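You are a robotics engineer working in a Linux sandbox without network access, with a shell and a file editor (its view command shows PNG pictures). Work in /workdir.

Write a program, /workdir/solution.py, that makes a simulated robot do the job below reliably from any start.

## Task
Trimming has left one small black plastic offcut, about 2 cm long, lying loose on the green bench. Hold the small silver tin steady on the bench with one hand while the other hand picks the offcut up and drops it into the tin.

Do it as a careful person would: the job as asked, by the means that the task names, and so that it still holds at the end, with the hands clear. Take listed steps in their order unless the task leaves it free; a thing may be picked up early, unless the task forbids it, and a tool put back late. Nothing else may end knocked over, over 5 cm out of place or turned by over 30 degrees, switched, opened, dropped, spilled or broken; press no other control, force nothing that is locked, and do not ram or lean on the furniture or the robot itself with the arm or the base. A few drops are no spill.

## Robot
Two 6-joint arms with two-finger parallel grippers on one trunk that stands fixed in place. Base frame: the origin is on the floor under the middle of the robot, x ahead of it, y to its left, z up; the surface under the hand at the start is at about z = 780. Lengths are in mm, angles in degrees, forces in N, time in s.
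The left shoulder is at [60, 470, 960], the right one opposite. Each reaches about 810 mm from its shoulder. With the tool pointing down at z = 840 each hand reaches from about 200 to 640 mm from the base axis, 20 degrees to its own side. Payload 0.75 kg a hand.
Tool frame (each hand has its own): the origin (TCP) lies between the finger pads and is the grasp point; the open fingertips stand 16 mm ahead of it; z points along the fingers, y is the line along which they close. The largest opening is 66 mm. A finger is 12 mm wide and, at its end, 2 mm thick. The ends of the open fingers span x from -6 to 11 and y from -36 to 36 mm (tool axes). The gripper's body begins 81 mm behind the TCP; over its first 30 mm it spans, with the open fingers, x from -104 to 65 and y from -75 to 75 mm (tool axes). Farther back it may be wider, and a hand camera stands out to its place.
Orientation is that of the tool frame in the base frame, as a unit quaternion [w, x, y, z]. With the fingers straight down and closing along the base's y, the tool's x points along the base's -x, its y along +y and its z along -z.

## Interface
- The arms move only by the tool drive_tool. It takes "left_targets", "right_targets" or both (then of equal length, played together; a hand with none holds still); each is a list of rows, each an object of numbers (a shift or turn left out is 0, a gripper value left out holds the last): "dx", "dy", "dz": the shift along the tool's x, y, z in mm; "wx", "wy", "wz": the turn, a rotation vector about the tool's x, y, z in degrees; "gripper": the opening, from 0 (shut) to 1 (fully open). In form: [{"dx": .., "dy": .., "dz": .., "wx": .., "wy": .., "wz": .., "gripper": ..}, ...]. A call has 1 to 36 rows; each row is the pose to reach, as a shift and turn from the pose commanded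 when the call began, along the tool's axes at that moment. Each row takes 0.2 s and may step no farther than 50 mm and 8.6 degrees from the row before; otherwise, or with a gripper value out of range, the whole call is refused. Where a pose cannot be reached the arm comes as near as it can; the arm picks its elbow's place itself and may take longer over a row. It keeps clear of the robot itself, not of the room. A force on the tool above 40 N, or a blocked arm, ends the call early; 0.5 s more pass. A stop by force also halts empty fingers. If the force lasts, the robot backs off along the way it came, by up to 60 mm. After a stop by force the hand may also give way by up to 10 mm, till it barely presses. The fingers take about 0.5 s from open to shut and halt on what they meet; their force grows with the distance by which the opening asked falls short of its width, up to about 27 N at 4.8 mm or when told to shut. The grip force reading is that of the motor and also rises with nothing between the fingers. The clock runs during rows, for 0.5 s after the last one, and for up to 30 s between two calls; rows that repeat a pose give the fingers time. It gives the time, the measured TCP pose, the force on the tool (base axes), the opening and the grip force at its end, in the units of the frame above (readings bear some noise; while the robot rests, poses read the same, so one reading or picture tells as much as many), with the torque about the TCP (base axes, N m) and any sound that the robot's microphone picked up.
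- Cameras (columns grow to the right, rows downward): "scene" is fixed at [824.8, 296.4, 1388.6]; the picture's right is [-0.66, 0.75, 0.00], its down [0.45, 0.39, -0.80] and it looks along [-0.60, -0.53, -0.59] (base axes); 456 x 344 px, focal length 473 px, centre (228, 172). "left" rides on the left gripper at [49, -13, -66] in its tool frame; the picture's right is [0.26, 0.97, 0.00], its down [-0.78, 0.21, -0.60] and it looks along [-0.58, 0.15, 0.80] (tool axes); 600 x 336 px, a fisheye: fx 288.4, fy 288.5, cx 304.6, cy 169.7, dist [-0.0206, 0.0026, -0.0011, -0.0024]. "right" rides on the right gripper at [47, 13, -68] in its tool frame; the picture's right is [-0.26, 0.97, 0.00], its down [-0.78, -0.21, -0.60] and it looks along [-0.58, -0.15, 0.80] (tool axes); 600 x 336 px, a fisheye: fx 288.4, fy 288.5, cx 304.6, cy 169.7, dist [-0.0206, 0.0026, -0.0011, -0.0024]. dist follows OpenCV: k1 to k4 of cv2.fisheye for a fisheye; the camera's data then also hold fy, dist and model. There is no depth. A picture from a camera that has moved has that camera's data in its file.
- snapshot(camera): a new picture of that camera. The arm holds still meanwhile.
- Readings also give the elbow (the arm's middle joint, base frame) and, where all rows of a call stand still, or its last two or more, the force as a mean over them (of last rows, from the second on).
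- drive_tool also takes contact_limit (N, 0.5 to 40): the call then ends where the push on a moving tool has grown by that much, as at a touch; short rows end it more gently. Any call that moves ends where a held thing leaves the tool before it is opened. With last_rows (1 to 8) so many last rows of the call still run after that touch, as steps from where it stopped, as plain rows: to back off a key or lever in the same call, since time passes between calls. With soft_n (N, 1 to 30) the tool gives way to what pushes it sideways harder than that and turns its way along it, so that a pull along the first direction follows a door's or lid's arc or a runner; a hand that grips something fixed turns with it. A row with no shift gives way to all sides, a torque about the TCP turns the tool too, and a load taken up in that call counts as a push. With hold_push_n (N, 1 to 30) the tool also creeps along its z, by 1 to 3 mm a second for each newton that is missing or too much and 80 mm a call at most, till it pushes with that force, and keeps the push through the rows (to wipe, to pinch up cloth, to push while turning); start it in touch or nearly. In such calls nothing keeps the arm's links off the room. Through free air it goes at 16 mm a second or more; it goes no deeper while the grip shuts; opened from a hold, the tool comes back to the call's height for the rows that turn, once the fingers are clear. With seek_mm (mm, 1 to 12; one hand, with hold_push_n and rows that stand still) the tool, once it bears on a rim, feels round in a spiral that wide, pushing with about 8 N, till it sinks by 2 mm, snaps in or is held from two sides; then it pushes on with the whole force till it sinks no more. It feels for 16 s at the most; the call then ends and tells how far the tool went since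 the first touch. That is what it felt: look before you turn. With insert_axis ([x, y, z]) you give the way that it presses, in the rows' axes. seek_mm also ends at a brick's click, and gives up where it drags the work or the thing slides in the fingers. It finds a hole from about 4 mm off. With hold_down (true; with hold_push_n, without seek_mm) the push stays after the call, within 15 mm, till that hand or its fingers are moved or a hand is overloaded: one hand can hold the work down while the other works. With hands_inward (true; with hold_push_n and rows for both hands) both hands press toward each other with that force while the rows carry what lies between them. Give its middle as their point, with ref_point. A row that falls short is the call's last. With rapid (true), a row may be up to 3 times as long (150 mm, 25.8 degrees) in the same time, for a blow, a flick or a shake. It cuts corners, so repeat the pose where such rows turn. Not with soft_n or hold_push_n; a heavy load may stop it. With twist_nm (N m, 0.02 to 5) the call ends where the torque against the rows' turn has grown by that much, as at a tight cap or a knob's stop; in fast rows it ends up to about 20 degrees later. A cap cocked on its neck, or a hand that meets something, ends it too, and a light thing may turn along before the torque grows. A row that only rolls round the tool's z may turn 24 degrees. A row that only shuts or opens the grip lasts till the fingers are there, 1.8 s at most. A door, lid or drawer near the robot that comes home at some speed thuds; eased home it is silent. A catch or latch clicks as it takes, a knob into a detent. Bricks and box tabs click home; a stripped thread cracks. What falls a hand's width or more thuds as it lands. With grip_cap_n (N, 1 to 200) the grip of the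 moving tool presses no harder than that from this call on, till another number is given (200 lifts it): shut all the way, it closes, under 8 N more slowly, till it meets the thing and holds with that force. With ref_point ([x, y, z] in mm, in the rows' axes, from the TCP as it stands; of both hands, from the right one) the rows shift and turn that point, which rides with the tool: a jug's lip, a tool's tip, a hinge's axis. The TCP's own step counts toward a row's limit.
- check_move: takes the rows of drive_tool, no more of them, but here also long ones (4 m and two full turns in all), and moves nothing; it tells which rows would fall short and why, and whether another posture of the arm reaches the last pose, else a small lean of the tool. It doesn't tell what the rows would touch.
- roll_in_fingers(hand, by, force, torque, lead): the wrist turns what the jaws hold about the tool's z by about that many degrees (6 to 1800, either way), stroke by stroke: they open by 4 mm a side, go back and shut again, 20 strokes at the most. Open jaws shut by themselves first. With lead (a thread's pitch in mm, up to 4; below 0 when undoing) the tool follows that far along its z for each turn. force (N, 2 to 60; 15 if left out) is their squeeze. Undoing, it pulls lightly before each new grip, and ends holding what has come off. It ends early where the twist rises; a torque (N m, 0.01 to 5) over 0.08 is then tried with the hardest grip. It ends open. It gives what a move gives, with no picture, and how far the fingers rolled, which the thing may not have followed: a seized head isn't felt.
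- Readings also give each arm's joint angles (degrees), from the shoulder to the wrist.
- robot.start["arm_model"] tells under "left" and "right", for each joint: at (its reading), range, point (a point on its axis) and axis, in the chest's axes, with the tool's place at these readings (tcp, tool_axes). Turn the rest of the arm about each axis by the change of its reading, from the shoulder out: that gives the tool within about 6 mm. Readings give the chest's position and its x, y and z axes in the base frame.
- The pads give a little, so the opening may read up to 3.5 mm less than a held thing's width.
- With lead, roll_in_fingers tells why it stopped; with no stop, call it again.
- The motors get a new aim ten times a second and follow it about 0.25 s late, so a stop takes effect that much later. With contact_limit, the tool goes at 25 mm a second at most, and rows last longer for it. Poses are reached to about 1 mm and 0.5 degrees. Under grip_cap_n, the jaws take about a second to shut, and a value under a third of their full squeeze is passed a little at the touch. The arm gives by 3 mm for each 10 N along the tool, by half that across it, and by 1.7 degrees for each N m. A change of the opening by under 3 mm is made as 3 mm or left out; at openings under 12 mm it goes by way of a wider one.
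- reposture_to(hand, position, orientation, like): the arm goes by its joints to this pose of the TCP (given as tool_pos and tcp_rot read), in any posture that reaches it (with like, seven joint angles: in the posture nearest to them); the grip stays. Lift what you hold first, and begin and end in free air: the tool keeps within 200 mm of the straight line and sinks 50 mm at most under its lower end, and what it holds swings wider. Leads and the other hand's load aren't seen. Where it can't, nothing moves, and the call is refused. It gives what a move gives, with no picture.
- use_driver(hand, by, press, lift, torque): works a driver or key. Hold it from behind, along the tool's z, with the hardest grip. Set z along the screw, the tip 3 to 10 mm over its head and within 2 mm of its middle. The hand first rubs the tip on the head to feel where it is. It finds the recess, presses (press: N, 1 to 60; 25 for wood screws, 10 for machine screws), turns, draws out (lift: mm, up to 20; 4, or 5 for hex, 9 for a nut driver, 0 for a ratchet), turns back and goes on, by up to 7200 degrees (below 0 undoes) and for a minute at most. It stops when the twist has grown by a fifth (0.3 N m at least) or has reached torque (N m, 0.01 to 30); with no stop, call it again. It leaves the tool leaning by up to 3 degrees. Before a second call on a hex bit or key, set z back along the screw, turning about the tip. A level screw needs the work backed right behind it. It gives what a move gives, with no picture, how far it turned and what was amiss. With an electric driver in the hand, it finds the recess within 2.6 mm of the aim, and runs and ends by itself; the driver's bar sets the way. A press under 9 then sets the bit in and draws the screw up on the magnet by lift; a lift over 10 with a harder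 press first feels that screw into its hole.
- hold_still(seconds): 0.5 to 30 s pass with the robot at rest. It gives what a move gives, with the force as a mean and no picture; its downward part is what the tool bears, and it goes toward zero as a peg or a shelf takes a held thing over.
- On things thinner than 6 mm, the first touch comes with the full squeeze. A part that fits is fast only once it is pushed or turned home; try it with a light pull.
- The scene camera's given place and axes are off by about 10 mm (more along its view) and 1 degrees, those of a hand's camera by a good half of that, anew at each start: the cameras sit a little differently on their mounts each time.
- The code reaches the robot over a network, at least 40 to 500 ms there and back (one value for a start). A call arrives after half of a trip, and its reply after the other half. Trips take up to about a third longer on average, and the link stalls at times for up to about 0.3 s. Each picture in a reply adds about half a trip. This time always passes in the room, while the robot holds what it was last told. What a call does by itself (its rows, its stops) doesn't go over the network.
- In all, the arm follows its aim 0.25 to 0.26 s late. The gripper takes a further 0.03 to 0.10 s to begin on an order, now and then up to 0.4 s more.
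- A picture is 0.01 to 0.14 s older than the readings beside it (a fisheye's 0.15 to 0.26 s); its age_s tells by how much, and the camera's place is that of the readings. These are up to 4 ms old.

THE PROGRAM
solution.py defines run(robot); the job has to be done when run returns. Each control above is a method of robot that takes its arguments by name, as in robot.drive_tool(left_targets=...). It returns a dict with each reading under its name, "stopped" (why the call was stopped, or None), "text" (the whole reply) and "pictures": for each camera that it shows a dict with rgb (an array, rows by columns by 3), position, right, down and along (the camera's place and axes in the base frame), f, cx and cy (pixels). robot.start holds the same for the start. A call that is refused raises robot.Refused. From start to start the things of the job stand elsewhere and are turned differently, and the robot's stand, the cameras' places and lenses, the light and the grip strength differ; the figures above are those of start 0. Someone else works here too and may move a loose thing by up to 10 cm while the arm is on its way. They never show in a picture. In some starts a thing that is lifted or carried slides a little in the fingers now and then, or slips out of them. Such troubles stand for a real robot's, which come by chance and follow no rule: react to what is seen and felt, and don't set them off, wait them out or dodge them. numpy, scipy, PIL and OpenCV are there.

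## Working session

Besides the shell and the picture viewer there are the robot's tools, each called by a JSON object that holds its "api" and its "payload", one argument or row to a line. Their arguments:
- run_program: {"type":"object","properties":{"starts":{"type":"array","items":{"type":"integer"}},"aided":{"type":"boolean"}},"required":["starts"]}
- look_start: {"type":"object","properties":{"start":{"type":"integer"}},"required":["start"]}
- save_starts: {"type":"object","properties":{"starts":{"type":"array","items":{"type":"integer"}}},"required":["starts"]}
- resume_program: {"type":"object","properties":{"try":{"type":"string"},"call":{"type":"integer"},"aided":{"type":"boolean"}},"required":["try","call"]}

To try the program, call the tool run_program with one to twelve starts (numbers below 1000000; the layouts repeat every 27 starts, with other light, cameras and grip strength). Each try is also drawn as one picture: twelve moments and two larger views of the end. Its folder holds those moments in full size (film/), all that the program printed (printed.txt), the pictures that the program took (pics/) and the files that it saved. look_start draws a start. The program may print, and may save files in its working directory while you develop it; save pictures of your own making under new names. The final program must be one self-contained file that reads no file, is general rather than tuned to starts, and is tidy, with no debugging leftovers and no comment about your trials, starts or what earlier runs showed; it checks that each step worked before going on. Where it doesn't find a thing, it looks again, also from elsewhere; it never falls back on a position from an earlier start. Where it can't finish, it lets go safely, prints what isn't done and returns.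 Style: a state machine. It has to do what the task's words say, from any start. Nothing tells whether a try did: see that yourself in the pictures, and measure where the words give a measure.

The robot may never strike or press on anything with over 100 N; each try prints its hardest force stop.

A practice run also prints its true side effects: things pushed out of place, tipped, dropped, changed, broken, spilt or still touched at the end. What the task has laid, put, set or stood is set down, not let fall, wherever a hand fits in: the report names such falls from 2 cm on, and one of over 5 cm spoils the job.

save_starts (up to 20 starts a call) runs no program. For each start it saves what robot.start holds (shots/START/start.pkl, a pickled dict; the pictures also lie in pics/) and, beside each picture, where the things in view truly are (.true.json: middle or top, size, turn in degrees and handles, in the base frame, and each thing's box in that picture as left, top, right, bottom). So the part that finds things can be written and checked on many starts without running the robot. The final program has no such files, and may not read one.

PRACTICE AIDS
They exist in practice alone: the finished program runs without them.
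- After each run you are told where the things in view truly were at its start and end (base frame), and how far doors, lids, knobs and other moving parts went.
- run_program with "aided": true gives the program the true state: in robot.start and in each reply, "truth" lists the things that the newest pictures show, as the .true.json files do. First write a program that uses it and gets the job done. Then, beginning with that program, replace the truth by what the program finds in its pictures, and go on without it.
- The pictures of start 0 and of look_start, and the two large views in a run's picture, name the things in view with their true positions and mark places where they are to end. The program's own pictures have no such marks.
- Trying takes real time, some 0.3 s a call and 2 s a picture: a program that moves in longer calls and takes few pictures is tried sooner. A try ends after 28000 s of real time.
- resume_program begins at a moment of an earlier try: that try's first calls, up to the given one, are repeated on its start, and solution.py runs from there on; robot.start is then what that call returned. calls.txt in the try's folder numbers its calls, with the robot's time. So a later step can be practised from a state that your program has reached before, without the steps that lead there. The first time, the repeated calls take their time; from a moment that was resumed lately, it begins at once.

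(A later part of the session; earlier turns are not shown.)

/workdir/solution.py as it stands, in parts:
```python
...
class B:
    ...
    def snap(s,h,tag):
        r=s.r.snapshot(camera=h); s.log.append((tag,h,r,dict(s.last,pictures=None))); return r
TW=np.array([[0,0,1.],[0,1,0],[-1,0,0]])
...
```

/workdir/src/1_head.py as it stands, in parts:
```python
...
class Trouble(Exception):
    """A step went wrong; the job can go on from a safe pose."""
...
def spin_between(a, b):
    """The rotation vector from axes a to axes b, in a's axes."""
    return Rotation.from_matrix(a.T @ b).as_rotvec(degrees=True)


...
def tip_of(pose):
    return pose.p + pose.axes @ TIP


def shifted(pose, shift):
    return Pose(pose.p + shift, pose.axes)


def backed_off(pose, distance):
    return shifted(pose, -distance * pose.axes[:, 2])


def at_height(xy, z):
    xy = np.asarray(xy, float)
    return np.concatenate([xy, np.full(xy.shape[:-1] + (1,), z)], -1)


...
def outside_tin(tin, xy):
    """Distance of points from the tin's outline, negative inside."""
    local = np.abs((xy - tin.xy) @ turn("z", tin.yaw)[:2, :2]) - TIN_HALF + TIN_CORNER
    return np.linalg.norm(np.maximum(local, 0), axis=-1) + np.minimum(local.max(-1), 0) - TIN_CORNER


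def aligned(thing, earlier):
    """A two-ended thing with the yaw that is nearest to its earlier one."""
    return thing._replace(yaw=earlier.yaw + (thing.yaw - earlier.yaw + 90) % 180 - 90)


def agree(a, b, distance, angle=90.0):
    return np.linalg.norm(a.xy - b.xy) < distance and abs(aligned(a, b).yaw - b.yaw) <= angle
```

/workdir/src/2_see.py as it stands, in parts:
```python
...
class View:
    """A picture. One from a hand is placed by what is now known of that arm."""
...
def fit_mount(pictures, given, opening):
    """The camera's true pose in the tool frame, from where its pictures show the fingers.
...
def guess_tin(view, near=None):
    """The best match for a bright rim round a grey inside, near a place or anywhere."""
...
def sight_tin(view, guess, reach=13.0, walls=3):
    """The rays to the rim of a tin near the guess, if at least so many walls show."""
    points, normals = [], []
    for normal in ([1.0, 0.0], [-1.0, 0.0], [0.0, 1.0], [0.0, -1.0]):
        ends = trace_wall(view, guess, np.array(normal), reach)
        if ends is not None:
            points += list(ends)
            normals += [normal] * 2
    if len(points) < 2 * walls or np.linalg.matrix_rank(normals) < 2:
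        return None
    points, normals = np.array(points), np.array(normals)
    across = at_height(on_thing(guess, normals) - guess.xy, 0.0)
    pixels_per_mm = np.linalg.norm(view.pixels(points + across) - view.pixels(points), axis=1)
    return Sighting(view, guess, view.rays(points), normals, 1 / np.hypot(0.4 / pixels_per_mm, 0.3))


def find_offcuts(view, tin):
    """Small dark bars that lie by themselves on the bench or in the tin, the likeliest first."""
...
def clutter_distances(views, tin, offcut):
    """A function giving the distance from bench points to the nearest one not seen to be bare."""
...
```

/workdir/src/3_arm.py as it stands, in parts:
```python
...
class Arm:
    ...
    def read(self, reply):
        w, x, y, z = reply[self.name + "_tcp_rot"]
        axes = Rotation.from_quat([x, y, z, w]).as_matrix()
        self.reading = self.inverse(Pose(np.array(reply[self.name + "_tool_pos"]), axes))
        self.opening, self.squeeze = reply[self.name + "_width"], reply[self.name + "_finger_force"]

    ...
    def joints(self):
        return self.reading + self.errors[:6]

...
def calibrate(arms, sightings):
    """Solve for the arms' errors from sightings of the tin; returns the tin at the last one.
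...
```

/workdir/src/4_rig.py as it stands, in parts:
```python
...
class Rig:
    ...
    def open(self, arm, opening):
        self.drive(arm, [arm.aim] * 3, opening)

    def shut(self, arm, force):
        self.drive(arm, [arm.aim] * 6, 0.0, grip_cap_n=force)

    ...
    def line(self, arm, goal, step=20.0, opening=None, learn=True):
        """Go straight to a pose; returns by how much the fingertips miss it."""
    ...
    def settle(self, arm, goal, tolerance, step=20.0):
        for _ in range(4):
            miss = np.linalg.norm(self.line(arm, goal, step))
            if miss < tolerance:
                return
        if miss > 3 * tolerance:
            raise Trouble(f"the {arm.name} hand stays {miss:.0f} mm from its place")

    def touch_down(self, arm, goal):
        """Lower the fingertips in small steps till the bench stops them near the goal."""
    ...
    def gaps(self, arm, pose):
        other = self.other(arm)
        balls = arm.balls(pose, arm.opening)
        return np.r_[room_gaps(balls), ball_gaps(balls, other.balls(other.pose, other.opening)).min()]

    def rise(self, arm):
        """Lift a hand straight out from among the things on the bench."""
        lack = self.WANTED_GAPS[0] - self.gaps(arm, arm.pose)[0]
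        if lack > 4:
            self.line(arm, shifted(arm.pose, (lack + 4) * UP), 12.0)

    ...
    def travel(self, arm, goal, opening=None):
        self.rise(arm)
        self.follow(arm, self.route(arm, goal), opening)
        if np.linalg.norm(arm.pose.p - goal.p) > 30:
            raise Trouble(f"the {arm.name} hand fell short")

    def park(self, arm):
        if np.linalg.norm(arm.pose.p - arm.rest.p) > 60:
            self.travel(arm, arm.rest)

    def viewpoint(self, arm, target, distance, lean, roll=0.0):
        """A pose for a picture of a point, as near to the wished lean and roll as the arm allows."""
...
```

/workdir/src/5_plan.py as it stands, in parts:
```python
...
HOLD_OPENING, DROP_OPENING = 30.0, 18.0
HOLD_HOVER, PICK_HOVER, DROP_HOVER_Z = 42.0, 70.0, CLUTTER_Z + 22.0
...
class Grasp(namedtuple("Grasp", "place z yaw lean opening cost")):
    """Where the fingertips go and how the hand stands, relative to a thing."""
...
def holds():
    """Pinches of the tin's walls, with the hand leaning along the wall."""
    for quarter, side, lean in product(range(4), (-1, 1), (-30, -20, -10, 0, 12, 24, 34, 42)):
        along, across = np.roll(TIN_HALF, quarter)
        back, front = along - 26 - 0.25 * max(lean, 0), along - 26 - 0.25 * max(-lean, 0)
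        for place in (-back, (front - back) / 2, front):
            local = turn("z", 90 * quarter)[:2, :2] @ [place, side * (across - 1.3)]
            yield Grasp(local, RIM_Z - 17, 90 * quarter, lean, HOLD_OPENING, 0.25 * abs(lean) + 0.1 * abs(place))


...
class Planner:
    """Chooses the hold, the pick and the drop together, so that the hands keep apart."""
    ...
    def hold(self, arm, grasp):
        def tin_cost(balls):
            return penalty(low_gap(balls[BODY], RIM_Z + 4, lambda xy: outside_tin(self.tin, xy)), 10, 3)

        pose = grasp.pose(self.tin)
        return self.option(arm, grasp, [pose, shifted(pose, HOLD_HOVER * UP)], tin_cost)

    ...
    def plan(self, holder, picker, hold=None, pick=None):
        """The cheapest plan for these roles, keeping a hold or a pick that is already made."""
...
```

```bash
cd /workdir && python - <<'EOF'
s=open('/workdir/src/5_plan.py').read()
s=s.replace("""            yield Grasp(local, RIM_Z - 17, 90 * quarter, lean, HOLD_OPENING, 0.25 * abs(lean) + 0.1 * abs(place))
""","""            cost = 0.25 * abs(lean) + 1.5 * max(lean - 26, 0) + 0.1 * abs(place)
            yield Grasp(local, RIM_Z - 17, 90 * quarter, lean, HOLD_OPENING, cost)
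""")
open('/workdir/src/5_plan.py','w').write(s)
EOF
cat > src/6_job.py <<'EOF'
# ---------------------------------------------------------------- the job

class Job:
    """The state machine. Each state does one step, checks it and returns the next state."""

    MOST_TROUBLES = 12
    CALIBRATION_LOOKS = ((290.0, 0.0, 0.0), (220.0, 20.0, 70.0), (220.0, 20.0, -70.0))  # distance, lean, roll
    HOLD_FORCE, PICK_FORCE = 15.0, 12.0

    def __init__(self, robot):
        self.rig = Rig(robot)
        self.arms = self.rig.arms
        self.uncalibrated = list(self.arms)
        self.views, self.sightings = [], []
        self.fresh = [View(robot.start["pictures"]["scene"])]  # views since things last changed
        self.tin = self.offcut = self.plan = None
        self.holding = self.carrying = self.hold_was_kept = False

    def run(self):
        state, troubles = self.find_tin, 0
        while state:
            try:
                state = state()
            except (Trouble, self.rig.robot.Refused) as trouble:
                print(f"{state.__name__}: {trouble}")
                troubles += 1
                state = self.recover if troubles < self.MOST_TROUBLES else self.give_up

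    # States

    def find_tin(self):
        for view in self.search():
            guess = guess_tin(view)
            if guess.score > 0.8:
                self.tin = aligned(guess, self.sightings[-1].guess) if self.sightings else guess
                return self.measure
        raise Trouble("the tin was not found")

    def measure(self):
        """Find the tin's exact place and, the first time, the arms' errors with it."""
        if not self.uncalibrated:
            self.look_into_tin()
        while self.uncalibrated:
            arm = self.uncalibrated[0]
            if sum(self.sight(arm, *look) is not None for look in self.CALIBRATION_LOOKS) < 2:
                raise Trouble(f"the {arm.name} hand did not get two good looks at the tin")
            self.uncalibrated.remove(arm)
        return self.make_plan if self.carrying else self.find_offcut

    def find_offcut(self):
        rejected = []
        for view in self.search(self.offcut):
            seen = [thing for each in self.fresh for thing in find_offcuts(each, self.tin) if thing.score > 0.35]
            seen.sort(key=lambda thing: -sum(other.score for other in seen if agree(thing, other, 35)))
            for thing in seen:
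                if any(agree(thing, other, 25) for other in rejected):
                    continue
                if outside_tin(self.tin, thing.xy) < 0:
                    return self.check
                found = self.inspect(thing)
                if found:
                    self.offcut = found
                    return self.make_plan
                rejected.append(thing)
        raise Trouble("the offcut was not found")

    def make_plan(self):
        planner = Planner(self.tin, self.offcut, clutter_distances(self.views[-12:], self.tin, self.offcut))
        if self.holding or self.carrying:
            old = self.plan
            plans = [planner.plan(old.holder, old.picker, self.holding and old.hold, self.carrying and old.pick)]
        else:
            plans = [planner.plan(arm, self.rig.other(arm)) for arm in self.arms]
        if not any(plans):
            raise Trouble("the hands have no room to hold the tin and reach the offcut")
        self.plan = min(filter(None, plans), key=lambda plan: plan.cost)
        return self.hold_tin if not self.holding else self.drop if self.carrying else self.pick

    def hold_tin(self):
        rig, arm, grasp, planned = self.rig, self.plan.holder, self.plan.hold, self.tin
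        rig.park(self.plan.picker)
        rig.travel(arm, shifted(grasp.pose(self.tin), (HOLD_HOVER + 15) * UP), grasp.opening)
        rig.settle(arm, shifted(grasp.pose(self.tin), HOLD_HOVER * UP), 2.0)
        if not (self.take_sighting(self.snap(arm), self.tin, 8.0, 2) and agree(self.tin, planned, 10, 6)):
            self.tin = None
            raise Trouble("the tin is no longer where it was")
        rig.settle(arm, grasp.pose(self.tin), 1.2, 8.0)
        rig.shut(arm, self.HOLD_FORCE)
        self.holding, self.hold_was_kept = True, False
        if not self.take_sighting(rig.snap(arm), self.tin, 5.0, 2) or not self.tin_is_held():
            self.tin = None
            raise Trouble("the fingers did not take the tin's wall")
        return self.drop if self.carrying else self.pick

    def pick(self):
        rig, arm, grasp, planned = self.rig, self.plan.picker, self.plan.pick, self.offcut
        rig.travel(arm, backed_off(grasp.pose(self.offcut), PICK_HOVER + 10), grasp.opening)
        for height in (PICK_HOVER, PICK_HOVER / 2):
            rig.line(arm, backed_off(grasp.pose(self.offcut), height))
            seen = self.offcut_near(self.snap(arm), self.offcut, 40)
            if seen is None:
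                raise Trouble("the offcut is no longer where it was")
            self.offcut = aligned(seen, self.offcut)
            if not agree(self.offcut, planned, 10, 15):
                return self.make_plan
        goal = grasp.pose(self.offcut)
        rig.settle(arm, shifted(goal, 9 * UP), 1.0, 8.0)
        rig.touch_down(arm, goal)
        rig.shut(arm, self.PICK_FORCE)
        self.fresh = []
        if not self.grips_offcut():
            raise Trouble("the fingers missed the offcut")
        self.carrying = True
        rig.line(arm, backed_off(goal, PICK_HOVER), 10.0)
        return self.drop

    def drop(self):
        rig, arm, grasp = self.rig, self.plan.picker, self.plan.drop
        goal = grasp.pose(self.tin)
        self.check_grips()
        rig.travel(arm, shifted(goal, (DROP_HOVER_Z - grasp.z) * UP))
        self.check_grips()
        rig.settle(arm, goal, 2.5, 8.0)
        self.check_grips()
        rig.open(arm, max(grasp.opening, arm.opening + 8))
        self.carrying = False
        rig.rise(arm)
        rig.park(arm)
        return self.check

    def check(self):
        """Let go of the tin and see that the offcut lies in it."""
        self.let_go()
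        self.fresh = []
        for roll in (0.0, 70.0, -70.0):
            view = self.look_into_tin(roll)
            if any(outside_tin(self.tin, thing.xy) < -2 for thing in find_offcuts(view, self.tin)):
                return self.finish
        raise Trouble("the offcut is not in the tin")

    def finish(self):
        for arm in self.arms:
            self.rig.park(arm)
        print("Done: the offcut is in the tin.")

    def recover(self):
        """Get the hands out of harm's way. A good hold on the tin outlasts one trouble."""
        self.fresh = []
        self.carrying = self.carrying and self.grips_offcut()
        if self.holding and self.tin and self.tin_is_held() and not self.hold_was_kept:
            self.hold_was_kept = True
            self.rig.rise(self.plan.picker)
            return self.make_plan if self.carrying else self.find_offcut
        self.let_go()
        return self.find_tin

    def give_up(self):
        for step in (self.put_back, self.let_go):
            try:
                step()
            except (Trouble, self.rig.robot.Refused) as trouble:
                print(f"{step.__name__}: {trouble}")
        print("Not done: the offcut has not been seen in the tin.")

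    # Looking

    def free_arms(self, xy):
        """The arms with empty hands, the nearest to a place first."""
        free = [arm for arm in self.arms if not (self.holding and arm is self.plan.holder)
                and not (self.carrying and arm is self.plan.picker)]
        return sorted(free, key=lambda arm: np.linalg.norm(arm.shoulder[:2] - xy))

    def snap(self, arm=None):
        view = self.rig.snap(arm)
        self.fresh.append(view)
        if arm:
            self.views.append(view)
            if arm.wide_open and arm.mount_fit < 0.9:
                arm.finger_pictures.append(view.picture)
                mount, fit = fit_mount(arm.finger_pictures, arm.given_mount, FULL_OPENING)
                if fit > arm.mount_fit:
                    arm.mount, arm.mount_fit = mount, fit
        return view

    def look(self, arm, target, distance, lean=0.0, roll=0.0):
        """A picture of a point from this hand, or None where it can't get there."""
        other = self.rig.other(arm)
        if not (self.holding and other is self.plan.holder):
            self.rig.park(other)
        pose = self.rig.viewpoint(arm, target, distance, lean, roll)
        if pose is None:
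            return None
        self.rig.travel(arm, pose, FULL_OPENING)
        return self.snap(arm)

    def search(self, last_seen=None):
        """Views to look for a thing in: those at hand, then new ones from farther and farther afield."""
        if self.fresh:
            yield self.fresh[-1]
        places = [last_seen.xy] if last_seen else []
        for xy in places + [None] + list(product((310.0, 520.0), (0.0, -270.0, 270.0))):
            if xy is None:
                yield self.snap()
                continue
            for arm in self.free_arms(xy):
                view = self.look(arm, at_height(xy, BENCH_Z), 340.0)
                if view:
                    yield view
                    break

    def take_sighting(self, view, guess, reach=13.0, walls=3):
        """Measure the tin in a view, and the arms with it; tells whether the view fitted."""
        sighting = sight_tin(view, aligned(guess, self.tin), reach, walls)
        if sighting is None:
            return False
        before = [arm.errors for arm in self.arms]
        sightings = self.sightings[:6] + self.sightings[6:][-4:] + [sighting]
        tin = calibrate(self.arms, sightings)
        if tin.score > 3.5:
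            for arm, errors in zip(self.arms, before):
                arm.errors = errors
            return False
        self.tin, self.sightings = tin, sightings
        return True

    def sight(self, arm, distance, lean, roll):
        """A view that measures the tin; the hand aims anew if the tin is off to one side."""
        for _ in range(2):
            view = self.look(arm, at_height(self.tin.xy, RIM_Z), distance, lean, roll)
            if view is None:
                return None
            guess = guess_tin(view, self.tin.xy)
            if guess.score > 0.75 and self.take_sighting(view, guess):
                return view
            if guess.score < 0.5 or agree(guess, self.tin, 15):
                return None
            self.tin = aligned(guess, self.tin)
        return None

    def look_into_tin(self, roll=0.0):
        for arm in self.free_arms(self.tin.xy):
            view = self.sight(arm, 240.0, -20.0, roll)
            if view:
                return view
        raise Trouble("the tin is not where it was seen")

    def offcut_near(self, view, expected, distance):
        near = [thing for thing in find_offcuts(view, self.tin) if agree(thing, expected, distance)]
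        return near[0] if near and near[0].score > 0.5 else None

    def inspect(self, thing):
        """The offcut as a close look shows it, if that is what the thing is."""
        for arm in self.free_arms(thing.xy):
            view = self.look(arm, at_height(thing.xy, OFFCUT_Z), 210.0)
            if view:
                return self.offcut_near(view, thing, 130)
        return None

    # Gripping

    def tin_is_held(self):
        arm = self.plan.holder
        on_wall = abs(outside_tin(self.tin, tip_of(arm.pose)[:2]) + 1.3) < 2.5
        return on_wall and arm.opening < 6 and arm.squeeze > 0.4 * self.HOLD_FORCE

    def grips_offcut(self):
        return 1.5 < self.plan.picker.opening < self.plan.pick.opening - 8

    def check_grips(self):
        if not self.grips_offcut():
            raise Trouble("the offcut slipped out of the fingers")
        if not self.tin_is_held():
            raise Trouble("the hold on the tin was lost")

    def let_go(self):
        if self.holding:
            self.rig.open(self.plan.holder, HOLD_OPENING)
            self.holding = False
        for arm in self.arms:
            self.rig.rise(arm)

    def put_back(self):
        if self.carrying:
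            arm, goal = self.plan.picker, self.plan.pick.pose(self.offcut)
            self.rig.travel(arm, backed_off(goal, PICK_HOVER))
            self.rig.settle(arm, shifted(goal, 3 * UP), 2.0, 8.0)
            self.rig.open(arm, self.plan.pick.opening)


def run(robot):
    Job(robot).run()
EOF
cat > src/9_debug.py <<'EOF'


# ======== development harness (not part of the final file)
import pickle, time as _time
np.set_printoptions(precision=1, suppress=True, linewidth=220)
LOG = []
TRUTH = {}
def _wrap(cls, name, after):
    f = getattr(cls, name)
    def g(self, *a, **k):
        r = f(self, *a, **k)
        after(self, r, *a, **k)
        return r
    g.__name__ = name
    setattr(cls, name, g)
def _state(name):
    f = getattr(Job, name)
    def g(self):
        print('==', name, 't', TRUTH.get('t'), 'call', TRUTH.get('n'))
        return f(self)
    g.__name__ = name
    setattr(Job, name, g)
for _n in 'find_tin measure find_offcut make_plan hold_tin pick drop check finish recover give_up'.split(): _state(_n)
def _tr(n):
    t = TRUTH.get(n)
    return '' if t is None else f"truth {t['centre']} {t['yaw']}"
_wrap(Rig, 'line', lambda s, r, arm, goal, *a, **k: print(f'   line {arm.name[0]} tip', tip_of(goal), 'miss', r, 'rot', spin_between(goal.axes, arm.pose.axes), 'F', TRUTH[arm.name + '_force'], 'lag', arm.lag[:, 1:3].ravel()))
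_wrap(Rig, 'travel', lambda s, r, arm, goal, *a, **k: print(f'   travel {arm.name[0]}', goal.p, 'miss', arm.pose.p - goal.p, 'q', arm.joints.round(), 'gaps', s.gaps(arm, arm.pose).round()))
_wrap(Rig, 'shut', lambda s, r, arm, *a: print(f'   shut {arm.name[0]} width', arm.opening, 'squeeze', arm.squeeze, 'tip', tip_of(arm.pose), 'F', TRUTH[arm.name + '_force']))
_wrap(Rig, 'snap', lambda s, r, arm=None: LOG.append((TRUTH['n'], r.picture, arm and arm.name, r.reading, arm and arm.errors, arm and tuple(arm.mount))))
_wrap(Job, 'take_sighting', lambda s, r, view, guess, *a: print('   sighting', TRUTH['n'], r, 'guess %.2f' % guess.score, 'walls', len(s.sightings[-1].rays) // 2 if r else '-', s.tin.xy, '%.1f' % s.tin.yaw, 'misfit %.1f' % s.tin.score, _tr('offcut tin'), view.arm.errors, 'mount %.2f' % view.arm.mount_fit))
_wrap(Job, 'offcut_near', lambda s, r, *a: print('   offcut', TRUTH['n'], r and (r.xy, round(r.yaw), round(r.score, 2)), _tr('plastic offcut')))
_wrap(Planner, 'plan', lambda s, r, h, *a: print('   plan', h.name, r and (round(r.cost), r.hold[:4], r.pick[2:4], r.drop[:4])))
_wrap(Job, 'check_grips', lambda s, r: print('   grips', [(a.opening, a.squeeze) for a in s.arms]))
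class _Spy:
    def __init__(s, robot):
        s._r = robot; s.start = robot.start; s.Refused = robot.Refused; TRUTH['n'] = 0; s._see(robot.start)
    def _see(s, r):
        for t in r.get('truth') or []: TRUTH[t['name']] = t
        for k in ('t', 'left_force', 'right_force'):
            if k in r: TRUTH[k] = r[k]
        for l in r.get('text', '').split('\n'):
            if r is not s.start and any(w in l for w in ('short', 'sound', 'hear', 'thud', 'clear', 'slid', 'left the')): print('   !!', l[:250])
    def __getattr__(s, n):
        def f(**k):
            r = getattr(s._r, n)(**k); TRUTH['n'] += 1; s._see(r); return r
        return f
def run(robot):
    job = Job(_Spy(robot))
    try:
        job.run()
    finally:
        print('end t', TRUTH.get('t'), 'calls', TRUTH['n'], 'cpu %.0f' % _time.process_time())
        pickle.dump(dict(start=robot.start, log=LOG, tin=job.tin and tuple(job.tin), offcut=job.offcut and tuple(job.offcut)), open('log.pkl', 'wb'))
EOF
cat > build.sh <<'EOF'
#!/bin/bash
cd /workdir
if [ "$1" = final ]; then cat src/[1-6]_*.py > solution.py; else cat src/[1-6]_*.py src/9_debug.py > solution.py; fi
python -c "import ast;ast.parse(open('solution.py').read())" && wc -l solution.py
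EOF
chmod +x build.sh; ./build.sh
```

```text
1173 solution.py
```

{"api": "run_program", "payload": {
  "starts": [5],
  "aided": true
}}

```text
start 5: the program ran to its end; ended at 335 s after 145 calls; force stops 0; side effects: none; picture: runs/007_start5/film.png
truly, at the start (base frame, mm): offcut tin middle [437.0, 87.0, 797.0], turned -36.0 degrees; plastic offcut middle [386.0, -68.0, 783.0], turned 90.0 degrees; black nipper handle middle [606.0, 75.0, 785.0], turned to 20.0 degrees (shut 0.0, open 20.0); sprue nippers middle [613.0, 33.0, 785.0], turned 6.0 degrees; plastic frame middle [605.0, -193.0, 798.0], turned -94.0 degrees
truly, at the end (base frame, mm): offcut tin middle [437.0, 87.0, 797.0], turned -36.0 degrees; plastic offcut middle [386.0, -68.0, 783.0], turned 90.0 degrees; black nipper handle middle [606.0, 75.0, 785.0], turned to 20.0 degrees (shut 0.0, open 20.0); sprue nippers middle [613.0, 33.0, 785.0], turned 6.0 degrees; plastic frame middle [605.0, -193.0, 798.0], turned -94.0 degrees; plastic frame middle [856.0, 220.0, 855.0], turned 1.0 degrees; plastic frame middle [865.0, 180.0, 855.0], turned 0.0 degrees
truly, parts that move: black nipper handle turns from 0 (shut) to 20 (open) degrees: 20 at the start, 20 to 20 on the way, 20 at the end
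   travel r [ 250. -330. 1020.] miss [-1.6 -1.9 -0.2] q [  36.  102. -110.    0.   82.    6.] gaps [183. 180. 350. 504.]
   travel l [422.8 142.1 868.3] miss [-2.6  0.6 -1. ] q [-34.  46. -71. -22.  68. -80.] gaps [ 33. 227. 183. 404.]
   line l tip [417.5 134.8 839. ] miss [-0.4 -0.3  2.4] rot [ 0.1 -0.1  0.1] F [-0.1, 0.1, 4.9] lag [ 0.7  0.5 -0.6 -0.1]
   line l tip [417.5 134.8 839. ] miss [-0.6  0.1 -1.1] rot [-0.2 -0.2  0.2] F [-3.4, 2.9, 4.9] lag [ 0.6  0.5 -0.6 -0.1]
   sighting 133 False guess 0.48 walls - [435.9  86.1] 54.1 misfit 0.5 truth [437.0, 87.0, 797.0] -36.0 [-1.6 -0.1 -0.1  3.6 -0.9  1.7 -0.1 -0.2  0. ] mount 0.95
hold_tin: the tin is no longer where it was
== recover t 307.5 call 133
== find_tin t 307.5 call 133
== measure t 307.5 call 134
   travel l [419.4 116.5 974. ] miss [ 1.6 -0.4 -1.2] q [-44.  38. -34.  -0. 104.  -0.] gaps [137. 256. 178. 307.]
   sighting 136 True guess 0.97 walls 4 [435.8  86.1] 54.1 misfit 0.4 truth [437.0, 87.0, 797.0] -36.0 [-1.7 -0.1 -0.2  3.6 -1.   1.7 -0.1 -0.2  0. ] mount 0.95
== find_offcut t 313.5 call 136
   travel l [ 250.  330. 1020.] miss [-0.8  1.7 -3.4] q [ -36.  102. -110.   -0.   82.   -6.] gaps [180. 177. 349. 505.]
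   travel r [359.6 -73.  909.6] miss [-1.6  1.5  1.1] q [ 53.  47. -62.  -0.  76.   0.] gaps [ 74. 170. 262. 265.]
   offcut 139 (array([384.6, -68.8]), 90, np.float64(0.98)) truth [386.0, -68.0, 783.0] 90.0
== make_plan t 321.1 call 139
   plan left (44, (array([28.7, 43.4]), 797.0, 0, -20), (0, 0), (array([-32., -17.]), 810.0, 0, 34))
   plan right None
== hold_tin t 321.1 call 139
   travel r [ 250. -330. 1020.] miss [ 0.7 -0.8 -1.7] q [  36.  101. -109.   -0.   82.    6.] gaps [182. 179. 348. 503.]
   travel l [422.8 142.1 868.3] miss [-2.  -3.2  1.4] q [-35.  46. -70. -22.  68. -80.] gaps [ 35. 228. 182. 397.]
   line l tip [417.5 134.8 839. ] miss [ 2.6 -2.2  3.8] rot [0.4 0.1 0.5] F [1.9, -1.5, 5.9] lag [ 0.4  0.8 -0.7  0.4]
   line l tip [417.5 134.8 839. ] miss [ 1.3  1.8 -0.8] rot [ 0.2 -0.3 -0.1] F [4.1, -1.3, 4.7] lag [ 0.4  0.6 -0.7  0.3]
   line l tip [417.5 134.8 839. ] miss [-0.5  0.4 -0.6] rot [ 0.1 -0.2 -0.2] F [-7.0, 5.7, 2.2] lag [ 0.5  0.4 -0.6 -0. ]
   sighting 145 False guess 0.38 walls - [435.8  86.1] 54.1 misfit 0.4 truth [437.0, 87.0, 797.0] -36.0 [-1.7 -0.1 -0.2  3.6 -1.   1.7 -0.1 -0.2  0. ] mount 0.95
hold_tin: the tin is no longer where it was
== give_up t 334.0 call 145
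Not done: the offcut has not been seen in the tin.
end t 334.0 calls 145 cpu 57
```

```bash
cd /workdir && head -50 runs/007_start5/printed.txt; ls runs/007_start5/pics | head -60
```

```text
== find_tin t 0.0 call 0
== measure t 0.0 call 0
   travel r [ 250. -330. 1020.] miss [0.2 0.7 2.5] q [  36.  102. -109.    0.   82.    6.] gaps [186. 183. 349. 419.]
   travel l [ 386.5  147.1 1015.4] miss [ 0.  -0.3  1.3] q [-45.  58. -59.   0.  89.  -0.] gaps [180. 254. 224. 334.]
   sighting 3 True guess 0.99 walls 4 [442.7  94.7] 57.9 misfit 0.3 truth [437.0, 87.0, 797.0] -36.0 [-0.1 -0.2  0.   2.8 -0.8 -0.  -0.1 -0.  -0. ] mount 0.95
   travel l [424.3 158.7 938.1] miss [-1.5  0.8 -1.6] q [-40.  65. -86.  -2.  48.  76.] gaps [ 89. 221. 222. 351.]
   sighting 5 True guess 1.00 walls 4 [447.4  96.8] 55.8 misfit 0.4 truth [437.0, 87.0, 797.0] -36.0 [-0.2 -0.1 -0.2  3.8 -1.3  1.5 -0.1  0.   0. ] mount 0.95
   travel l [382.9 113.3 938.1] miss [0.4 0.9 0.5] q [-48.  64. -86.   2.  49. -76.] gaps [ 91. 203. 240. 330.]
   sighting 8 True guess 0.98 walls 4 [445.7  96.9] 54.9 misfit 1.1 truth [437.0, 87.0, 797.0] -36.0 [-0.1  0.  -0.3  3.6 -1.1  2.4 -0.3 -0.2  0. ] mount 0.95
   travel l [ 250.  330. 1020.] miss [ 0.6 -0.2  3.3] q [ -36.  102. -109.   -0.   82.   -6.] gaps [187. 184. 350. 503.]
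   travel r [374.5  -7.6 982. ] miss [ 1.3 -2.7 -1.6] q [ 56.  51. -57.  -0.  65.   0.] gaps [143. 221. 265. 217.]
   sighting 11 True guess 0.99 walls 4 [437.   86.4] 53.6 misfit 0.4 truth [437.0, 87.0, 797.0] -36.0 [ 0.8 -0.6  0.5 -2.1 -0.7 -0.3  0.1  0.  -0. ] mount 1.00
   travel r [377.1  57.1 937.9] miss [-2.1  2.3 -1.3] q [ 60.  36. -38.  -1.  68.  74.] gaps [ 89. 199. 236. 163.]
   sighting 13 True guess 1.00 walls 4 [436.6  84.2] 53.8 misfit 0.5 truth [437.0, 87.0, 797.0] -36.0 [ 1.1 -0.3  0.3 -2.9 -0.2  0.1 -0.4 -0.2 -0. ] mount 1.00
   travel r [431.4  17.7 937.9] miss [ -1.5   0.1 -10.7] q [ 52.  36. -40.   2.  67. -74.] gaps [ 80. 230. 212. 190.]
   sighting 16 True guess 0.99 walls 4 [437.8  84.8] 54.1 misfit 0.7 truth [437.0, 87.0, 797.0] -36.0 [ 1.  -0.5  0.5 -3.  -0.3 -0.2 -0.3 -0.1 -0. ] mount 1.00
== find_offcut t 36.2 call 16
   travel r [359.6 -72.8 909.6] miss [1.8 0.7 1. ] q [ 53.  47. -62.  -0.  75.  -0.] gaps [ 74. 173. 259. 264.]
   offcut 18 (array([386.5, -70.2]), 89, np.float64(0.98)) truth [386.0, -68.0, 783.0] 90.0
== make_plan t 41.0 call 18
   plan left (44, (array([28.7, 43.4]), 797.0, 0, -20), (0, 0), (array([-32., -17.]), 810.0, 0, 34))
   plan right None
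== hold_tin t 41.0 call 18
   travel r [ 250. -330. 1020.] miss [-3.5 -1.4  2.4] q [  36.  103. -110.    0.   82.    6.] gaps [186. 182. 354. 499.]
   travel l [424.8 140.8 868.3] miss [-1.4  0.7 -3. ] q [-34.  45. -70. -22.  68. -79.] gaps [ 31. 230. 179. 408.]
   line l tip [419.5 133.5 839. ] miss [ 0.2 -1.1  0.5] rot [-0.3  0.1  0. ] F [2.9, -2.7, 6.6] lag [ 0.7  0.5 -0.9 -0.4]
   sighting 22 False guess 0.70 walls - [437.8  84.8] 54.1 misfit 0.7 truth [437.0, 87.0, 797.0] -36.0 [-1.6 -0.5  0.3  3.6 -1.   1.9 -0.2 -0.3  0. ] mount 0.95
hold_tin: the tin is no longer where it was
== recover t 51.6 call 22
== find_tin t 51.6 call 22
== measure t 51.6 call 23
   travel l [419.4 116.5 974. ] miss [ 0.2 -1.3 -1.9] q [-45.  38. -34.  -0. 104.  -0.] gaps [136. 255. 179. 308.]
   sighting 25 True guess 0.97 walls 4 [436.7  85.6] 54.1 misfit 0.7 truth [437.0, 87.0, 797.0] -36.0 [-1.6 -0.2  0.   3.6 -1.   1.7 -0.1 -0.2  0. ] mount 0.95
== find_offcut t 57.7 call 25
   travel l [ 250.  330. 1020.] miss [-1.8  0.2  0. ] q [ -36.  102. -110.   -0.   82.   -6.] gaps [183. 180. 351. 505.]
   travel r [359.6 -73.  909.6] miss [ 0.9 -0.9  0.2] q [ 53.  47. -62.   0.  76.  -0.] gaps [ 73. 172. 259. 270.]
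   offcut 28 (array([385.5, -69.6]), 90, np.float64(0.99)) truth [386.0, -68.0, 783.0] 90.0
== make_plan t 65.0 call 28
   plan left (44, (array([28.7, 43.4]), 797.0, 0, -20), (0, 0), (array([-32., -17.]), 810.0, 0, 34))
   plan right None
== hold_tin t 65.0 call 28
   travel r [ 250. -330. 1020.] miss [-0.1  0.6  2.7] q [  36.  102. -109.    0.   83.    6.] gaps [186. 183. 350. 502.]
   travel l [423.7 141.6 868.3] miss [ 0.4 -0.4 -0.2] q [-34.  46. -70. -22.  68. -80.] gaps [ 33. 231. 179. 402.]
   line l tip [418.4 134.3 839. ] miss [ 1.6 -0.1  1.7] rot [0.1 0.1 0.1] F [1.6, -0.5, 4.8] lag [ 0.5  0.7 -0.6 -0.1]
   line l tip [418.4 134.3 839. ] miss [ 0.4  0.1 -0.9] rot [ 0.1 -0.1 -0.4] F [11.5, -5.8, 0.6] lag [ 0.5  0.7 -0.7 -0.1]
   sighting 33 False guess 0.69 walls - [436.7  85.6] 54.1 misfit 0.7 truth [437.0, 87.0, 797.0] -36.0 [-1.6 -0.2  0.   3.6 -1.   1.7 -0.1 -0.2  0. ] mount 0.95
hold_tin: the tin is no longer where it was
== recover t 76.8 call 33
== find_tin t 76.8 call 33
== measure t 76.8 call 34
000_left.json
000_left.png
000_right.json
000_right.png
000_scene.json
000_scene.png
004_left.json
004_left.png
006_left.json
006_left.png
010_left.json
010_left.png
014_right.json
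014_right.png
017_right.json
017_right.png
021_right.json
021_right.png
024_right.json
024_right.png
030_left.json
030_left.png
031_scene.json
031_scene.png
034_left.json
034_left.png
038_right.json
038_right.png
045_left.json
045_left.png
046_scene.json
046_scene.png
049_left.json
049_left.png
051_left.json
051_left.png
055_right.json
055_right.png
060_left.json
060_left.png
062_scene.json
062_scene.png
064_left.json
064_left.png
069_right.json
069_right.png
074_left.json
074_left.png
075_scene.json
075_scene.png
077_left.json
077_left.png
081_right.json
081_right.png
087_left.json
087_left.png
088_scene.json
088_scene.png
090_left.json
090_left.png
```

View /workdir/runs/007_start5/pics/145_left.png

```text
The path /workdir/runs/007_start5/pics/145_left.png does not exist. Please provide a valid path.
```

View /workdir/runs/007_start5/pics/030_left.png

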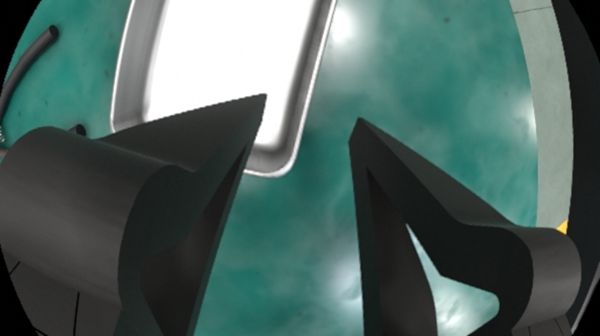

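```bash
cd /workdir && python - <<'EOF'
s=open('/workdir/src/2_see.py').read()
s=s.replace("if len(points) < 2 * walls or np.linalg.matrix_rank(normals) < 2:","if len(points) < 2 * walls or np.linalg.matrix_rank(normals) < min(walls, 2):")
open('/workdir/src/2_see.py','w').write(s)
s=open('/workdir/src/6_job.py').read()
s=s.replace("(HOLD_HOVER + 15) * UP), grasp.opening)","(HOLD_HOVER + 15) * UP), FULL_OPENING)")
s=s.replace("""        rig.settle(arm, grasp.pose(self.tin), 1.2, 8.0)
""","""        rig.open(arm, grasp.opening)
        rig.settle(arm, grasp.pose(self.tin), 1.2, 8.0)
""")
s=s.replace("self.take_sighting(rig.snap(arm), self.tin, 5.0, 2)","self.take_sighting(rig.snap(arm), self.tin, 5.0, 1)")
s=s.replace("MOST_TROUBLES = 12","MOST_TROUBLES = 3")
open('/workdir/src/6_job.py','w').write(s)
EOF
./build.sh
```

```text
1174 solution.py
```

{"api": "run_program", "payload": {
  "starts": [5],
  "aided": true
}}

```text
start 5: the program ran to its end; ended at 147 s after 69 calls; force stops 0; side effects: none; picture: runs/008_start5/film.png
truly, at the start (base frame, mm): offcut tin middle [437.0, 87.0, 797.0], turned -36.0 degrees; plastic offcut middle [386.0, -68.0, 783.0], turned 90.0 degrees; black nipper handle middle [606.0, 75.0, 785.0], turned to 20.0 degrees (shut 0.0, open 20.0); sprue nippers middle [613.0, 33.0, 785.0], turned 6.0 degrees; plastic frame middle [605.0, -193.0, 798.0], turned -94.0 degrees
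truly, at the end (base frame, mm): offcut tin middle [490.0, 125.0, 797.0], turned -35.0 degrees; plastic offcut middle [492.0, 125.0, 787.0], turned 55.0 degrees
truly, parts that move: black nipper handle turns from 0 (shut) to 20 (open) degrees: 20 at the start, 20 to 20 on the way, 20 at the end
8 1.2 0.6] rot [0.2 0.  0.2] F [2.4, 3.6, 6.0] lag [ 0.6  0.9 -0.6  0.1]
   line r tip [386.6 -68.  789. ] miss [ 0.3 -0.9 -1.4] rot [-0.1  0.1 -0.4] F [8.3, 11.0, 0.7] lag [ 0.5  0.8 -0.7  0.1]
   line r tip [386.6 -68.  789. ] miss [-0.2 -1.4 -1.4] rot [-0.1  0.3  0.5] F [-2.2, -3.0, -4.2] lag [ 0.4  0.8 -0.8  0.1]
   line r tip [386.6 -68.  789. ] miss [ 0.7 -0.4 -1.4] rot [0.2 0.  0.1] F [2.0, 2.2, -2.4] lag [ 0.4  0.8 -0.8  0.1]
   line r tip [386.6 -68.  782.5] miss [ 0.7 -0.3  2.9] rot [ 0.2  0.  -0.2] F [-9.1, -10.6, 3.8] lag [ 0.4  0.8 -0.8  0.1]
   line r tip [386.6 -68.  780. ] miss [-0.2 -1.3 -0.5] rot [0.  0.2 0.1] F [-5.2, -9.1, 2.7] lag [ 0.4  0.8 -0.8  0.1]
   line r tip [386.6 -68.  777.5] miss [ 0.3 -0.9  1.9] rot [ 0.1  0.1 -0.2] F [-16.1, -17.4, 3.9] lag [ 0.4  0.8 -0.8  0.1]
   shut r width 4.3 squeeze 14.6 tip [386.1 -68.2 779.2] F [-12.8, -13.5, 4.6]
   line r tip [386.6 -68.  850. ] miss [ -2.2  -4.  -11.8] rot [-0.8  1.4  0. ] F [-1.4, -1.6, -9.0] lag [-0.1  0.7 -1.8 -0.1]
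== drop t 118.6 call 57
   grips [(2.2, 16.9), (4.3, 14.3)]
   travel r [484.4 116.3 856.1] miss [0.  0.1 6.5] q [ 54.  20. -33.   1.  31.  -2.] gaps [ 27. 203. 181.  32.]
   grips [(2.2, 16.6), (4.3, 14.2)]
   line r tip [489.8 124.  798. ] miss [0.6 0.8 0.5] rot [ 0.1 -0.  -0.1] F [-18.5, -23.9, 5.1] lag [ 0.2  0.9 -1.6  0.3]
   grips [(2.2, 17.4), (4.3, 14.1)]
   line r tip [490.9 125.  835.4] miss [ -0.9  -2.9 -13.5] rot [0.1 1.2 0.1] F [-0.6, -3.0, -8.8] lag [-0.2  0.9 -2.5  0.3]
   line r tip [489.9 122.2 835.3] miss [0.2 0.5 0.1] rot [ 0.1 -0.4  0.1] F [5.5, 5.2, -7.7] lag [-0.2  0.7 -2.4 -0. ]
   travel r [ 250. -330. 1020.] miss [-4.2 -1.8  6.1] q [  36.  104. -110.    1.   82.    5.] gaps [189. 189. 355. 494.]
== check t 133.4 call 63
   line l tip [468.7 170.  834.7] miss [ -2.8   1.1 -12. ] rot [-0.8  0.4 -0.7] F [3.0, -1.1, -9.7] lag [ 0.1  0.2 -1.5 -0.5]
   line l tip [466.  171.1 835. ] miss [-1.   0.7 -2.9] rot [-0.1  0.  -0.1] F [0.9, -0.7, -9.1] lag [ 0.1 -0.  -1.6 -0.9]
   travel l [456.7 150.7 969. ] miss [ 1.   0.6 -0.3] q [-39.  46. -49.   0.  88.  -0.] gaps [132. 290. 148. 361.]
   sighting 68 True guess 0.92 walls 4 [489.6 123.9] 54.9 misfit 0.9 truth [490.0, 125.0, 797.0] -35.0 [-1.5  0.  -0.3  3.6 -1.2  1.9 -0.2 -0.2  0. ] mount 0.97
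== finish t 142.5 call 68
   travel l [ 250.  330. 1020.] miss [-1.6  2.4  7.4] q [ -36.  103. -109.    0.   83.   -6.] gaps [191. 187. 353. 510.]
Done: the offcut is in the tin.
end t 146.7 calls 69 cpu 16
```

```bash
cd /workdir && cat runs/008_start5/printed.txt | cut -c1-230
```

```text
== find_tin t 0.0 call 0
== measure t 0.0 call 0
   travel r [ 250. -330. 1020.] miss [-0.3  1.3  2.7] q [  36.  102. -109.    0.   82.    7.] gaps [186. 183. 350. 419.]
   travel l [ 386.5  147.1 1015.4] miss [-1.  -0.5  1.1] q [-45.  58. -59.   0.  89.  -0.] gaps [180. 253. 225. 333.]
   sighting 3 True guess 0.99 walls 4 [443.1  96.2] 57.7 misfit 0.4 truth [437.0, 87.0, 797.0] -36.0 [-0.1 -0.2  0.   3.  -0.7 -0.  -0.1 -0.  -0. ] mount 0.97
   travel l [424.6 160.2 938.1] miss [-0.7  0.9 -1.2] q [-40.  65. -86.  -2.  48.  76.] gaps [ 90. 222. 221. 352.]
   sighting 5 True guess 1.00 walls 4 [447.4  96.8] 56.0 misfit 0.4 truth [437.0, 87.0, 797.0] -36.0 [-0.2 -0.1 -0.2  3.7 -1.3  1.2 -0.1  0.   0. ] mount 0.97
   travel l [382.9 113.3 938.1] miss [1.4 0.9 1.3] q [-48.  64. -85.   2.  49. -76.] gaps [ 92. 205. 239. 330.]
   sighting 8 True guess 0.97 walls 4 [444.8  97.9] 54.9 misfit 1.3 truth [437.0, 87.0, 797.0] -36.0 [-0.1  0.1 -0.4  3.6 -0.9  2.4 -0.4 -0.2  0. ] mount 0.97
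   travel l [ 250.  330. 1020.] miss [-0.2 -0.3  2.3] q [ -36.  102. -109.   -0.   82.   -6.] gaps [185. 183. 350. 503.]
   travel r [373.8  -6.8 982. ] miss [ 1.9 -2.4 -1.8] q [ 56.  51. -56.  -0.  65.  -0.] gaps [143. 221. 265. 216.]
   sighting 11 True guess 0.99 walls 4 [435.9  87. ] 53.6 misfit 0.4 truth [437.0, 87.0, 797.0] -36.0 [ 0.9 -0.6  0.5 -2.  -0.7 -0.2  0.1  0.  -0. ] mount 1.00
   travel r [376.2  57.6 937.9] miss [-1.6  1.2 -1.8] q [ 60.  36. -38.  -1.  68.  74.] gaps [ 89. 198. 236. 163.]
   sighting 13 True guess 1.00 walls 4 [435.5  85. ] 53.7 misfit 0.5 truth [437.0, 87.0, 797.0] -36.0 [ 1.1 -0.4  0.5 -2.7 -0.   0.1 -0.3 -0.3 -0. ] mount 1.00
   travel r [430.4  18.5 937.9] miss [ -0.4   0.4 -10.9] q [ 52.  36. -40.   1.  66. -73.] gaps [ 80. 229. 212. 189.]
   sighting 16 True guess 0.99 walls 4 [437.5  86.3] 54.1 misfit 0.6 truth [437.0, 87.0, 797.0] -36.0 [ 1.1 -0.8  1.  -3.  -0.  -0.2 -0.4 -0.3 -0. ] mount 1.00
== find_offcut t 36.5 call 16
   travel r [359.6 -72.8 909.6] miss [ 0.9 -0.2  0.7] q [ 53.  48. -62.  -0.  75.  -0.] gaps [ 74. 172. 260. 264.]
   offcut 18 (array([386.7, -68.2]), 91, np.float64(0.98)) truth [386.0, -68.0, 783.0] 90.0
== make_plan t 41.2 call 18
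   plan left (44, (array([28.7, 43.4]), 797.0, 0, -20), (0, 0), (array([-32., -17.]), 810.0, 0, 34))
   plan right None
== hold_tin t 41.2 call 18
   travel r [ 250. -330. 1020.] miss [-1.7 -1.4  3.6] q [  36.  103. -110.    0.   82.    6.] gaps [187. 183. 353. 500.]
   travel l [424.5 142.3 868.3] miss [-1.  -0.1 -3.3] q [-34.  45. -70. -21.  68. -80.] gaps [ 30. 216. 179. 408.]
   line l tip [419.2 135.  839. ] miss [ 1.  -2.3  1.5] rot [0.1 0.2 0. ] F [2.5, -1.4, 6.0] lag [ 0.5  0.8 -0.9  0.1]
   line l tip [419.2 135.  839. ] miss [-1.5  0.4 -3.3] rot [-0.2  0.  -0.1] F [13.5, -9.8, -1.6] lag [ 0.5  0.4 -1.1 -0.1]
   line l tip [419.2 135.  839. ] miss [-1.9  1.1 -2.3] rot [-0.5 -0.1 -0.2] F [-3.7, 1.9, -6.8] lag [ 0.4  0.3 -1.2 -0.3]
   line l tip [419.2 135.  839. ] miss [-0.2 -0.1 -1.3] rot [-0.1  0.3 -0.2] F [0.1, -0.8, -5.5] lag [ 0.3  0.3 -1.4 -0.2]
   sighting 25 False guess 0.56 walls - [437.5  86.3] 54.1 misfit 0.6 truth [490.0, 125.0, 797.0] -35.0 [-1.5 -0.4  0.2  3.6 -0.8  2.  -0.2 -0.3  0. ] mount 0.97
hold_tin: the tin is no longer where it was
== recover t 55.5 call 25
== find_tin t 55.5 call 25
   travel l [ 250.  330. 1020.] miss [-1.   0.   3.3] q [ -36.  102. -109.   -0.   82.   -7.] gaps [187. 183. 351. 505.]
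   travel r [ 272.4  -70.7 1027.5] miss [-1.2 -0.2  1. ] q [ 62.  60. -59.  -0.  91.   0.] gaps [192. 191. 349. 228.]
== measure t 63.9 call 29
   travel r [ 250. -330. 1020.] miss [-0.4  1.1 -0.7] q [  36.  102. -110.    1.   82.    6.] gaps [182. 180. 349. 503.]
   travel l [458.8 150.6 969. ] miss [ 1.2  0.4 -0.5] q [-39.  46. -48.   0.  88.   0.] gaps [132. 292. 145. 355.]
   sighting 32 True guess 0.92 walls 4 [488.  125.3] 54.7 misfit 0.4 truth [490.0, 125.0, 797.0] -35.0 [-1.6  0.1 -0.3  3.6 -0.9  1.9 -0.2 -0.2  0. ] mount 0.97
== find_offcut t 71.0 call 32
   travel l [ 250.  330. 1020.] miss [-0.1 -0.3  1.8] q [ -36.  102. -109.   -0.   82.   -6.] gaps [185. 182. 349. 501.]
   travel r [359.6 -73.  909.6] miss [-2.2 -2.6  1.5] q [ 53.  48. -62.   0.  76.   0.] gaps [ 75. 170. 261. 269.]
   offcut 35 (array([385.4, -66.9]), 89, np.float64(0.99)) truth [386.0, -68.0, 783.0] 90.0
== make_plan t 78.1 call 35
   plan left (49, (array([26.2, 43.4]), 797.0, 0, -30), (0, 0), (array([0., 0.]), 798.0, 0, 46))
   plan right None
== hold_tin t 78.1 call 35
   travel r [ 250. -330. 1020.] miss [2.8 3.1 0.8] q [  36.  101. -109.    0.   82.    6.] gaps [184. 182. 347. 500.]
   travel l [474.3 181.  866.5] miss [-1.8  0.1 -1.6] q [-24.  39. -62. -30.  76. -69.] gaps [ 32. 265. 122. 461.]
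   line l tip [467.7 171.7 839. ] miss [1.  0.4 0.7] rot [ 0.2  0.1 -0.1] F [-0.3, 0.4, 5.7] lag [ 0.5  0.6 -0.6 -0. ]
   sighting 39 True guess 0.42 walls 3 [490.3 123.7] 54.7 misfit 0.8 truth [490.0, 125.0, 797.0] -35.0 [-1.5 -0.  -0.2  3.6 -1.2  2.  -0.2 -0.2  0. ] mount 0.97
   line l tip [470.1 170.2 797. ] miss [-0.2  0.5  0.4] rot [ 0.1  0.  -0.4] F [4.4, -0.4, 4.5] lag [ 0.7  0.4 -0.5 -0.2]
   shut l width 2.2 squeeze 17.0 tip [469.1 170.1 796.2] F [9.9, -0.8, 6.4]
   sighting 43 True guess 0.76 walls 2 [489.8 124. ] 54.9 misfit 0.5 truth [489.0, 125.0, 797.0] -35.0 [-1.5  0.  -0.3  3.6 -1.1  1.9 -0.2 -0.2  0. ] mount 0.97
== pick t 96.0 call 43
   travel r [385.5 -63.3 876.5] miss [-2.2 -2.  -3.8] q [ 51.  40. -57.  -0.  74. -38.] gaps [ 36. 188. 236. 145.]
   line r tip [385.4 -66.9 850. ] miss [1.2 1.6 3.7] rot [ 0.3 -0.4 -0.5] F [-2.7, -1.1, 4.9] lag [ 0.9  0.  -0.4 -0.3]
   offcut 46 (array([387. , -68.3]), 90, np.float64(0.92)) truth [386.0, -68.0, 783.0] 90.0
   line r tip [387.  -68.3 815. ] miss [0.7 2.3 0.7] rot [ 0.1 -0.1 -0.2] F [-2.5, -1.7, 5.1] lag [ 0.7  0.5 -0.5 -0. ]
   offcut 48 (array([386.6, -68. ]), 91, np.float64(0.99)) truth [386.0, -68.0, 783.0] 90.0
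   line r tip [386.6 -68.  789. ] miss [0.8 1.2 0.6] rot [0.2 0.  0.2] F [2.4, 3.6, 6.0] lag [ 0.6  0.9 -0.6  0.1]
   line r tip [386.6 -68.  789. ] miss [ 0.3 -0.9 -1.4] rot [-0.1  0.1 -0.4] F [8.3, 11.0, 0.7] lag [ 0.5  0.8 -0.7  0.1]
   line r tip [386.6 -68.  789. ] miss [-0.2 -1.4 -1.4] rot [-0.1  0.3  0.5] F [-2.2, -3.0, -4.2] lag [ 0.4  0.8 -0.8  0.1]
   line r tip [386.6 -68.  789. ] miss [ 0.7 -0.4 -1.4] rot [0.2 0.  0.1] F [2.0, 2.2, -2.4] lag [ 0.4  0.8 -0.8  0.1]
   line r tip [386.6 -68.  782.5] miss [ 0.7 -0.3  2.9] rot [ 0.2  0.  -0.2] F [-9.1, -10.6, 3.8] lag [ 0.4  0.8 -0.8  0.1]
   line r tip [386.6 -68.  780. ] miss [-0.2 -1.3 -0.5] rot [0.  0.2 0.1] F [-5.2, -9.1, 2.7] lag [ 0.4  0.8 -0.8  0.1]
   line r tip [386.6 -68.  777.5] miss [ 0.3 -0.9  1.9] rot [ 0.1  0.1 -0.2] F [-16.1, -17.4, 3.9] lag [ 0.4  0.8 -0.8  0.1]
   shut r width 4.3 squeeze 14.6 tip [386.1 -68.2 779.2] F [-12.8, -13.5, 4.6]
   line r tip [386.6 -68.  850. ] miss [ -2.2  -4.  -11.8] rot [-0.8  1.4  0. ] F [-1.4, -1.6, -9.0] lag [-0.1  0.7 -1.8 -0.1]
== drop t 118.6 call 57
   grips [(2.2, 16.9), (4.3, 14.3)]
   travel r [484.4 116.3 856.1] miss [0.  0.1 6.5] q [ 54.  20. -33.   1.  31.  -2.] gaps [ 27. 203. 181.  32.]
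   grips [(2.2, 16.6), (4.3, 14.2)]
   line r tip [489.8 124.  798. ] miss [0.6 0.8 0.5] rot [ 0.1 -0.  -0.1] F [-18.5, -23.9, 5.1] lag [ 0.2  0.9 -1.6  0.3]
   grips [(2.2, 17.4), (4.3, 14.1)]
   line r tip [490.9 125.  835.4] miss [ -0.9  -2.9 -13.5] rot [0.1 1.2 0.1] F [-0.6, -3.0, -8.8] lag [-0.2  0.9 -2.5  0.3]
   line r tip [489.9 122.2 835.3] miss [0.2 0.5 0.1] rot [ 0.1 -0.4  0.1] F [5.5, 5.2, -7.7] lag [-0.2  0.7 -2.4 -0. ]
   travel r [ 250. -330. 1020.] miss [-4.2 -1.8  6.1] q [  36.  104. -110.    1.   82.    5.] gaps [189. 189. 355. 494.]
== check t 133.4 call 63
   line l tip [468.7 170.  834.7] miss [ -2.8   1.1 -12. ] rot [-0.8  0.4 -0.7] F [3.0, -1.1, -9.7] lag [ 0.1  0.2 -1.5 -0.5]
   line l tip [466.  171.1 835. ] miss [-1.   0.7 -2.9] rot [-0.1  0.  -0.1] F [0.9, -0.7, -9.1] lag [ 0.1 -0.  -1.6 -0.9]
   travel l [456.7 150.7 969. ] miss [ 1.   0.6 -0.3] q [-39.  46. -49.   0.  88.  -0.] gaps [132. 290. 148. 361.]
   sighting 68 True guess 0.92 walls 4 [489.6 123.9] 54.9 misfit 0.9 truth [490.0, 125.0, 797.0] -35.0 [-1.5  0.  -0.3  3.6 -1.2  1.9 -0.2 -0.2  0. ] mount 0.97
== finish t 142.5 call 68
   travel l [ 250.  330. 1020.] miss [-1.6  2.4  7.4] q [ -36.  103. -109.    0.   83.   -6.] gaps [191. 187. 353. 510.]
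Done: the offcut is in the tin.
end t 146.7 calls 69 cpu 16
```

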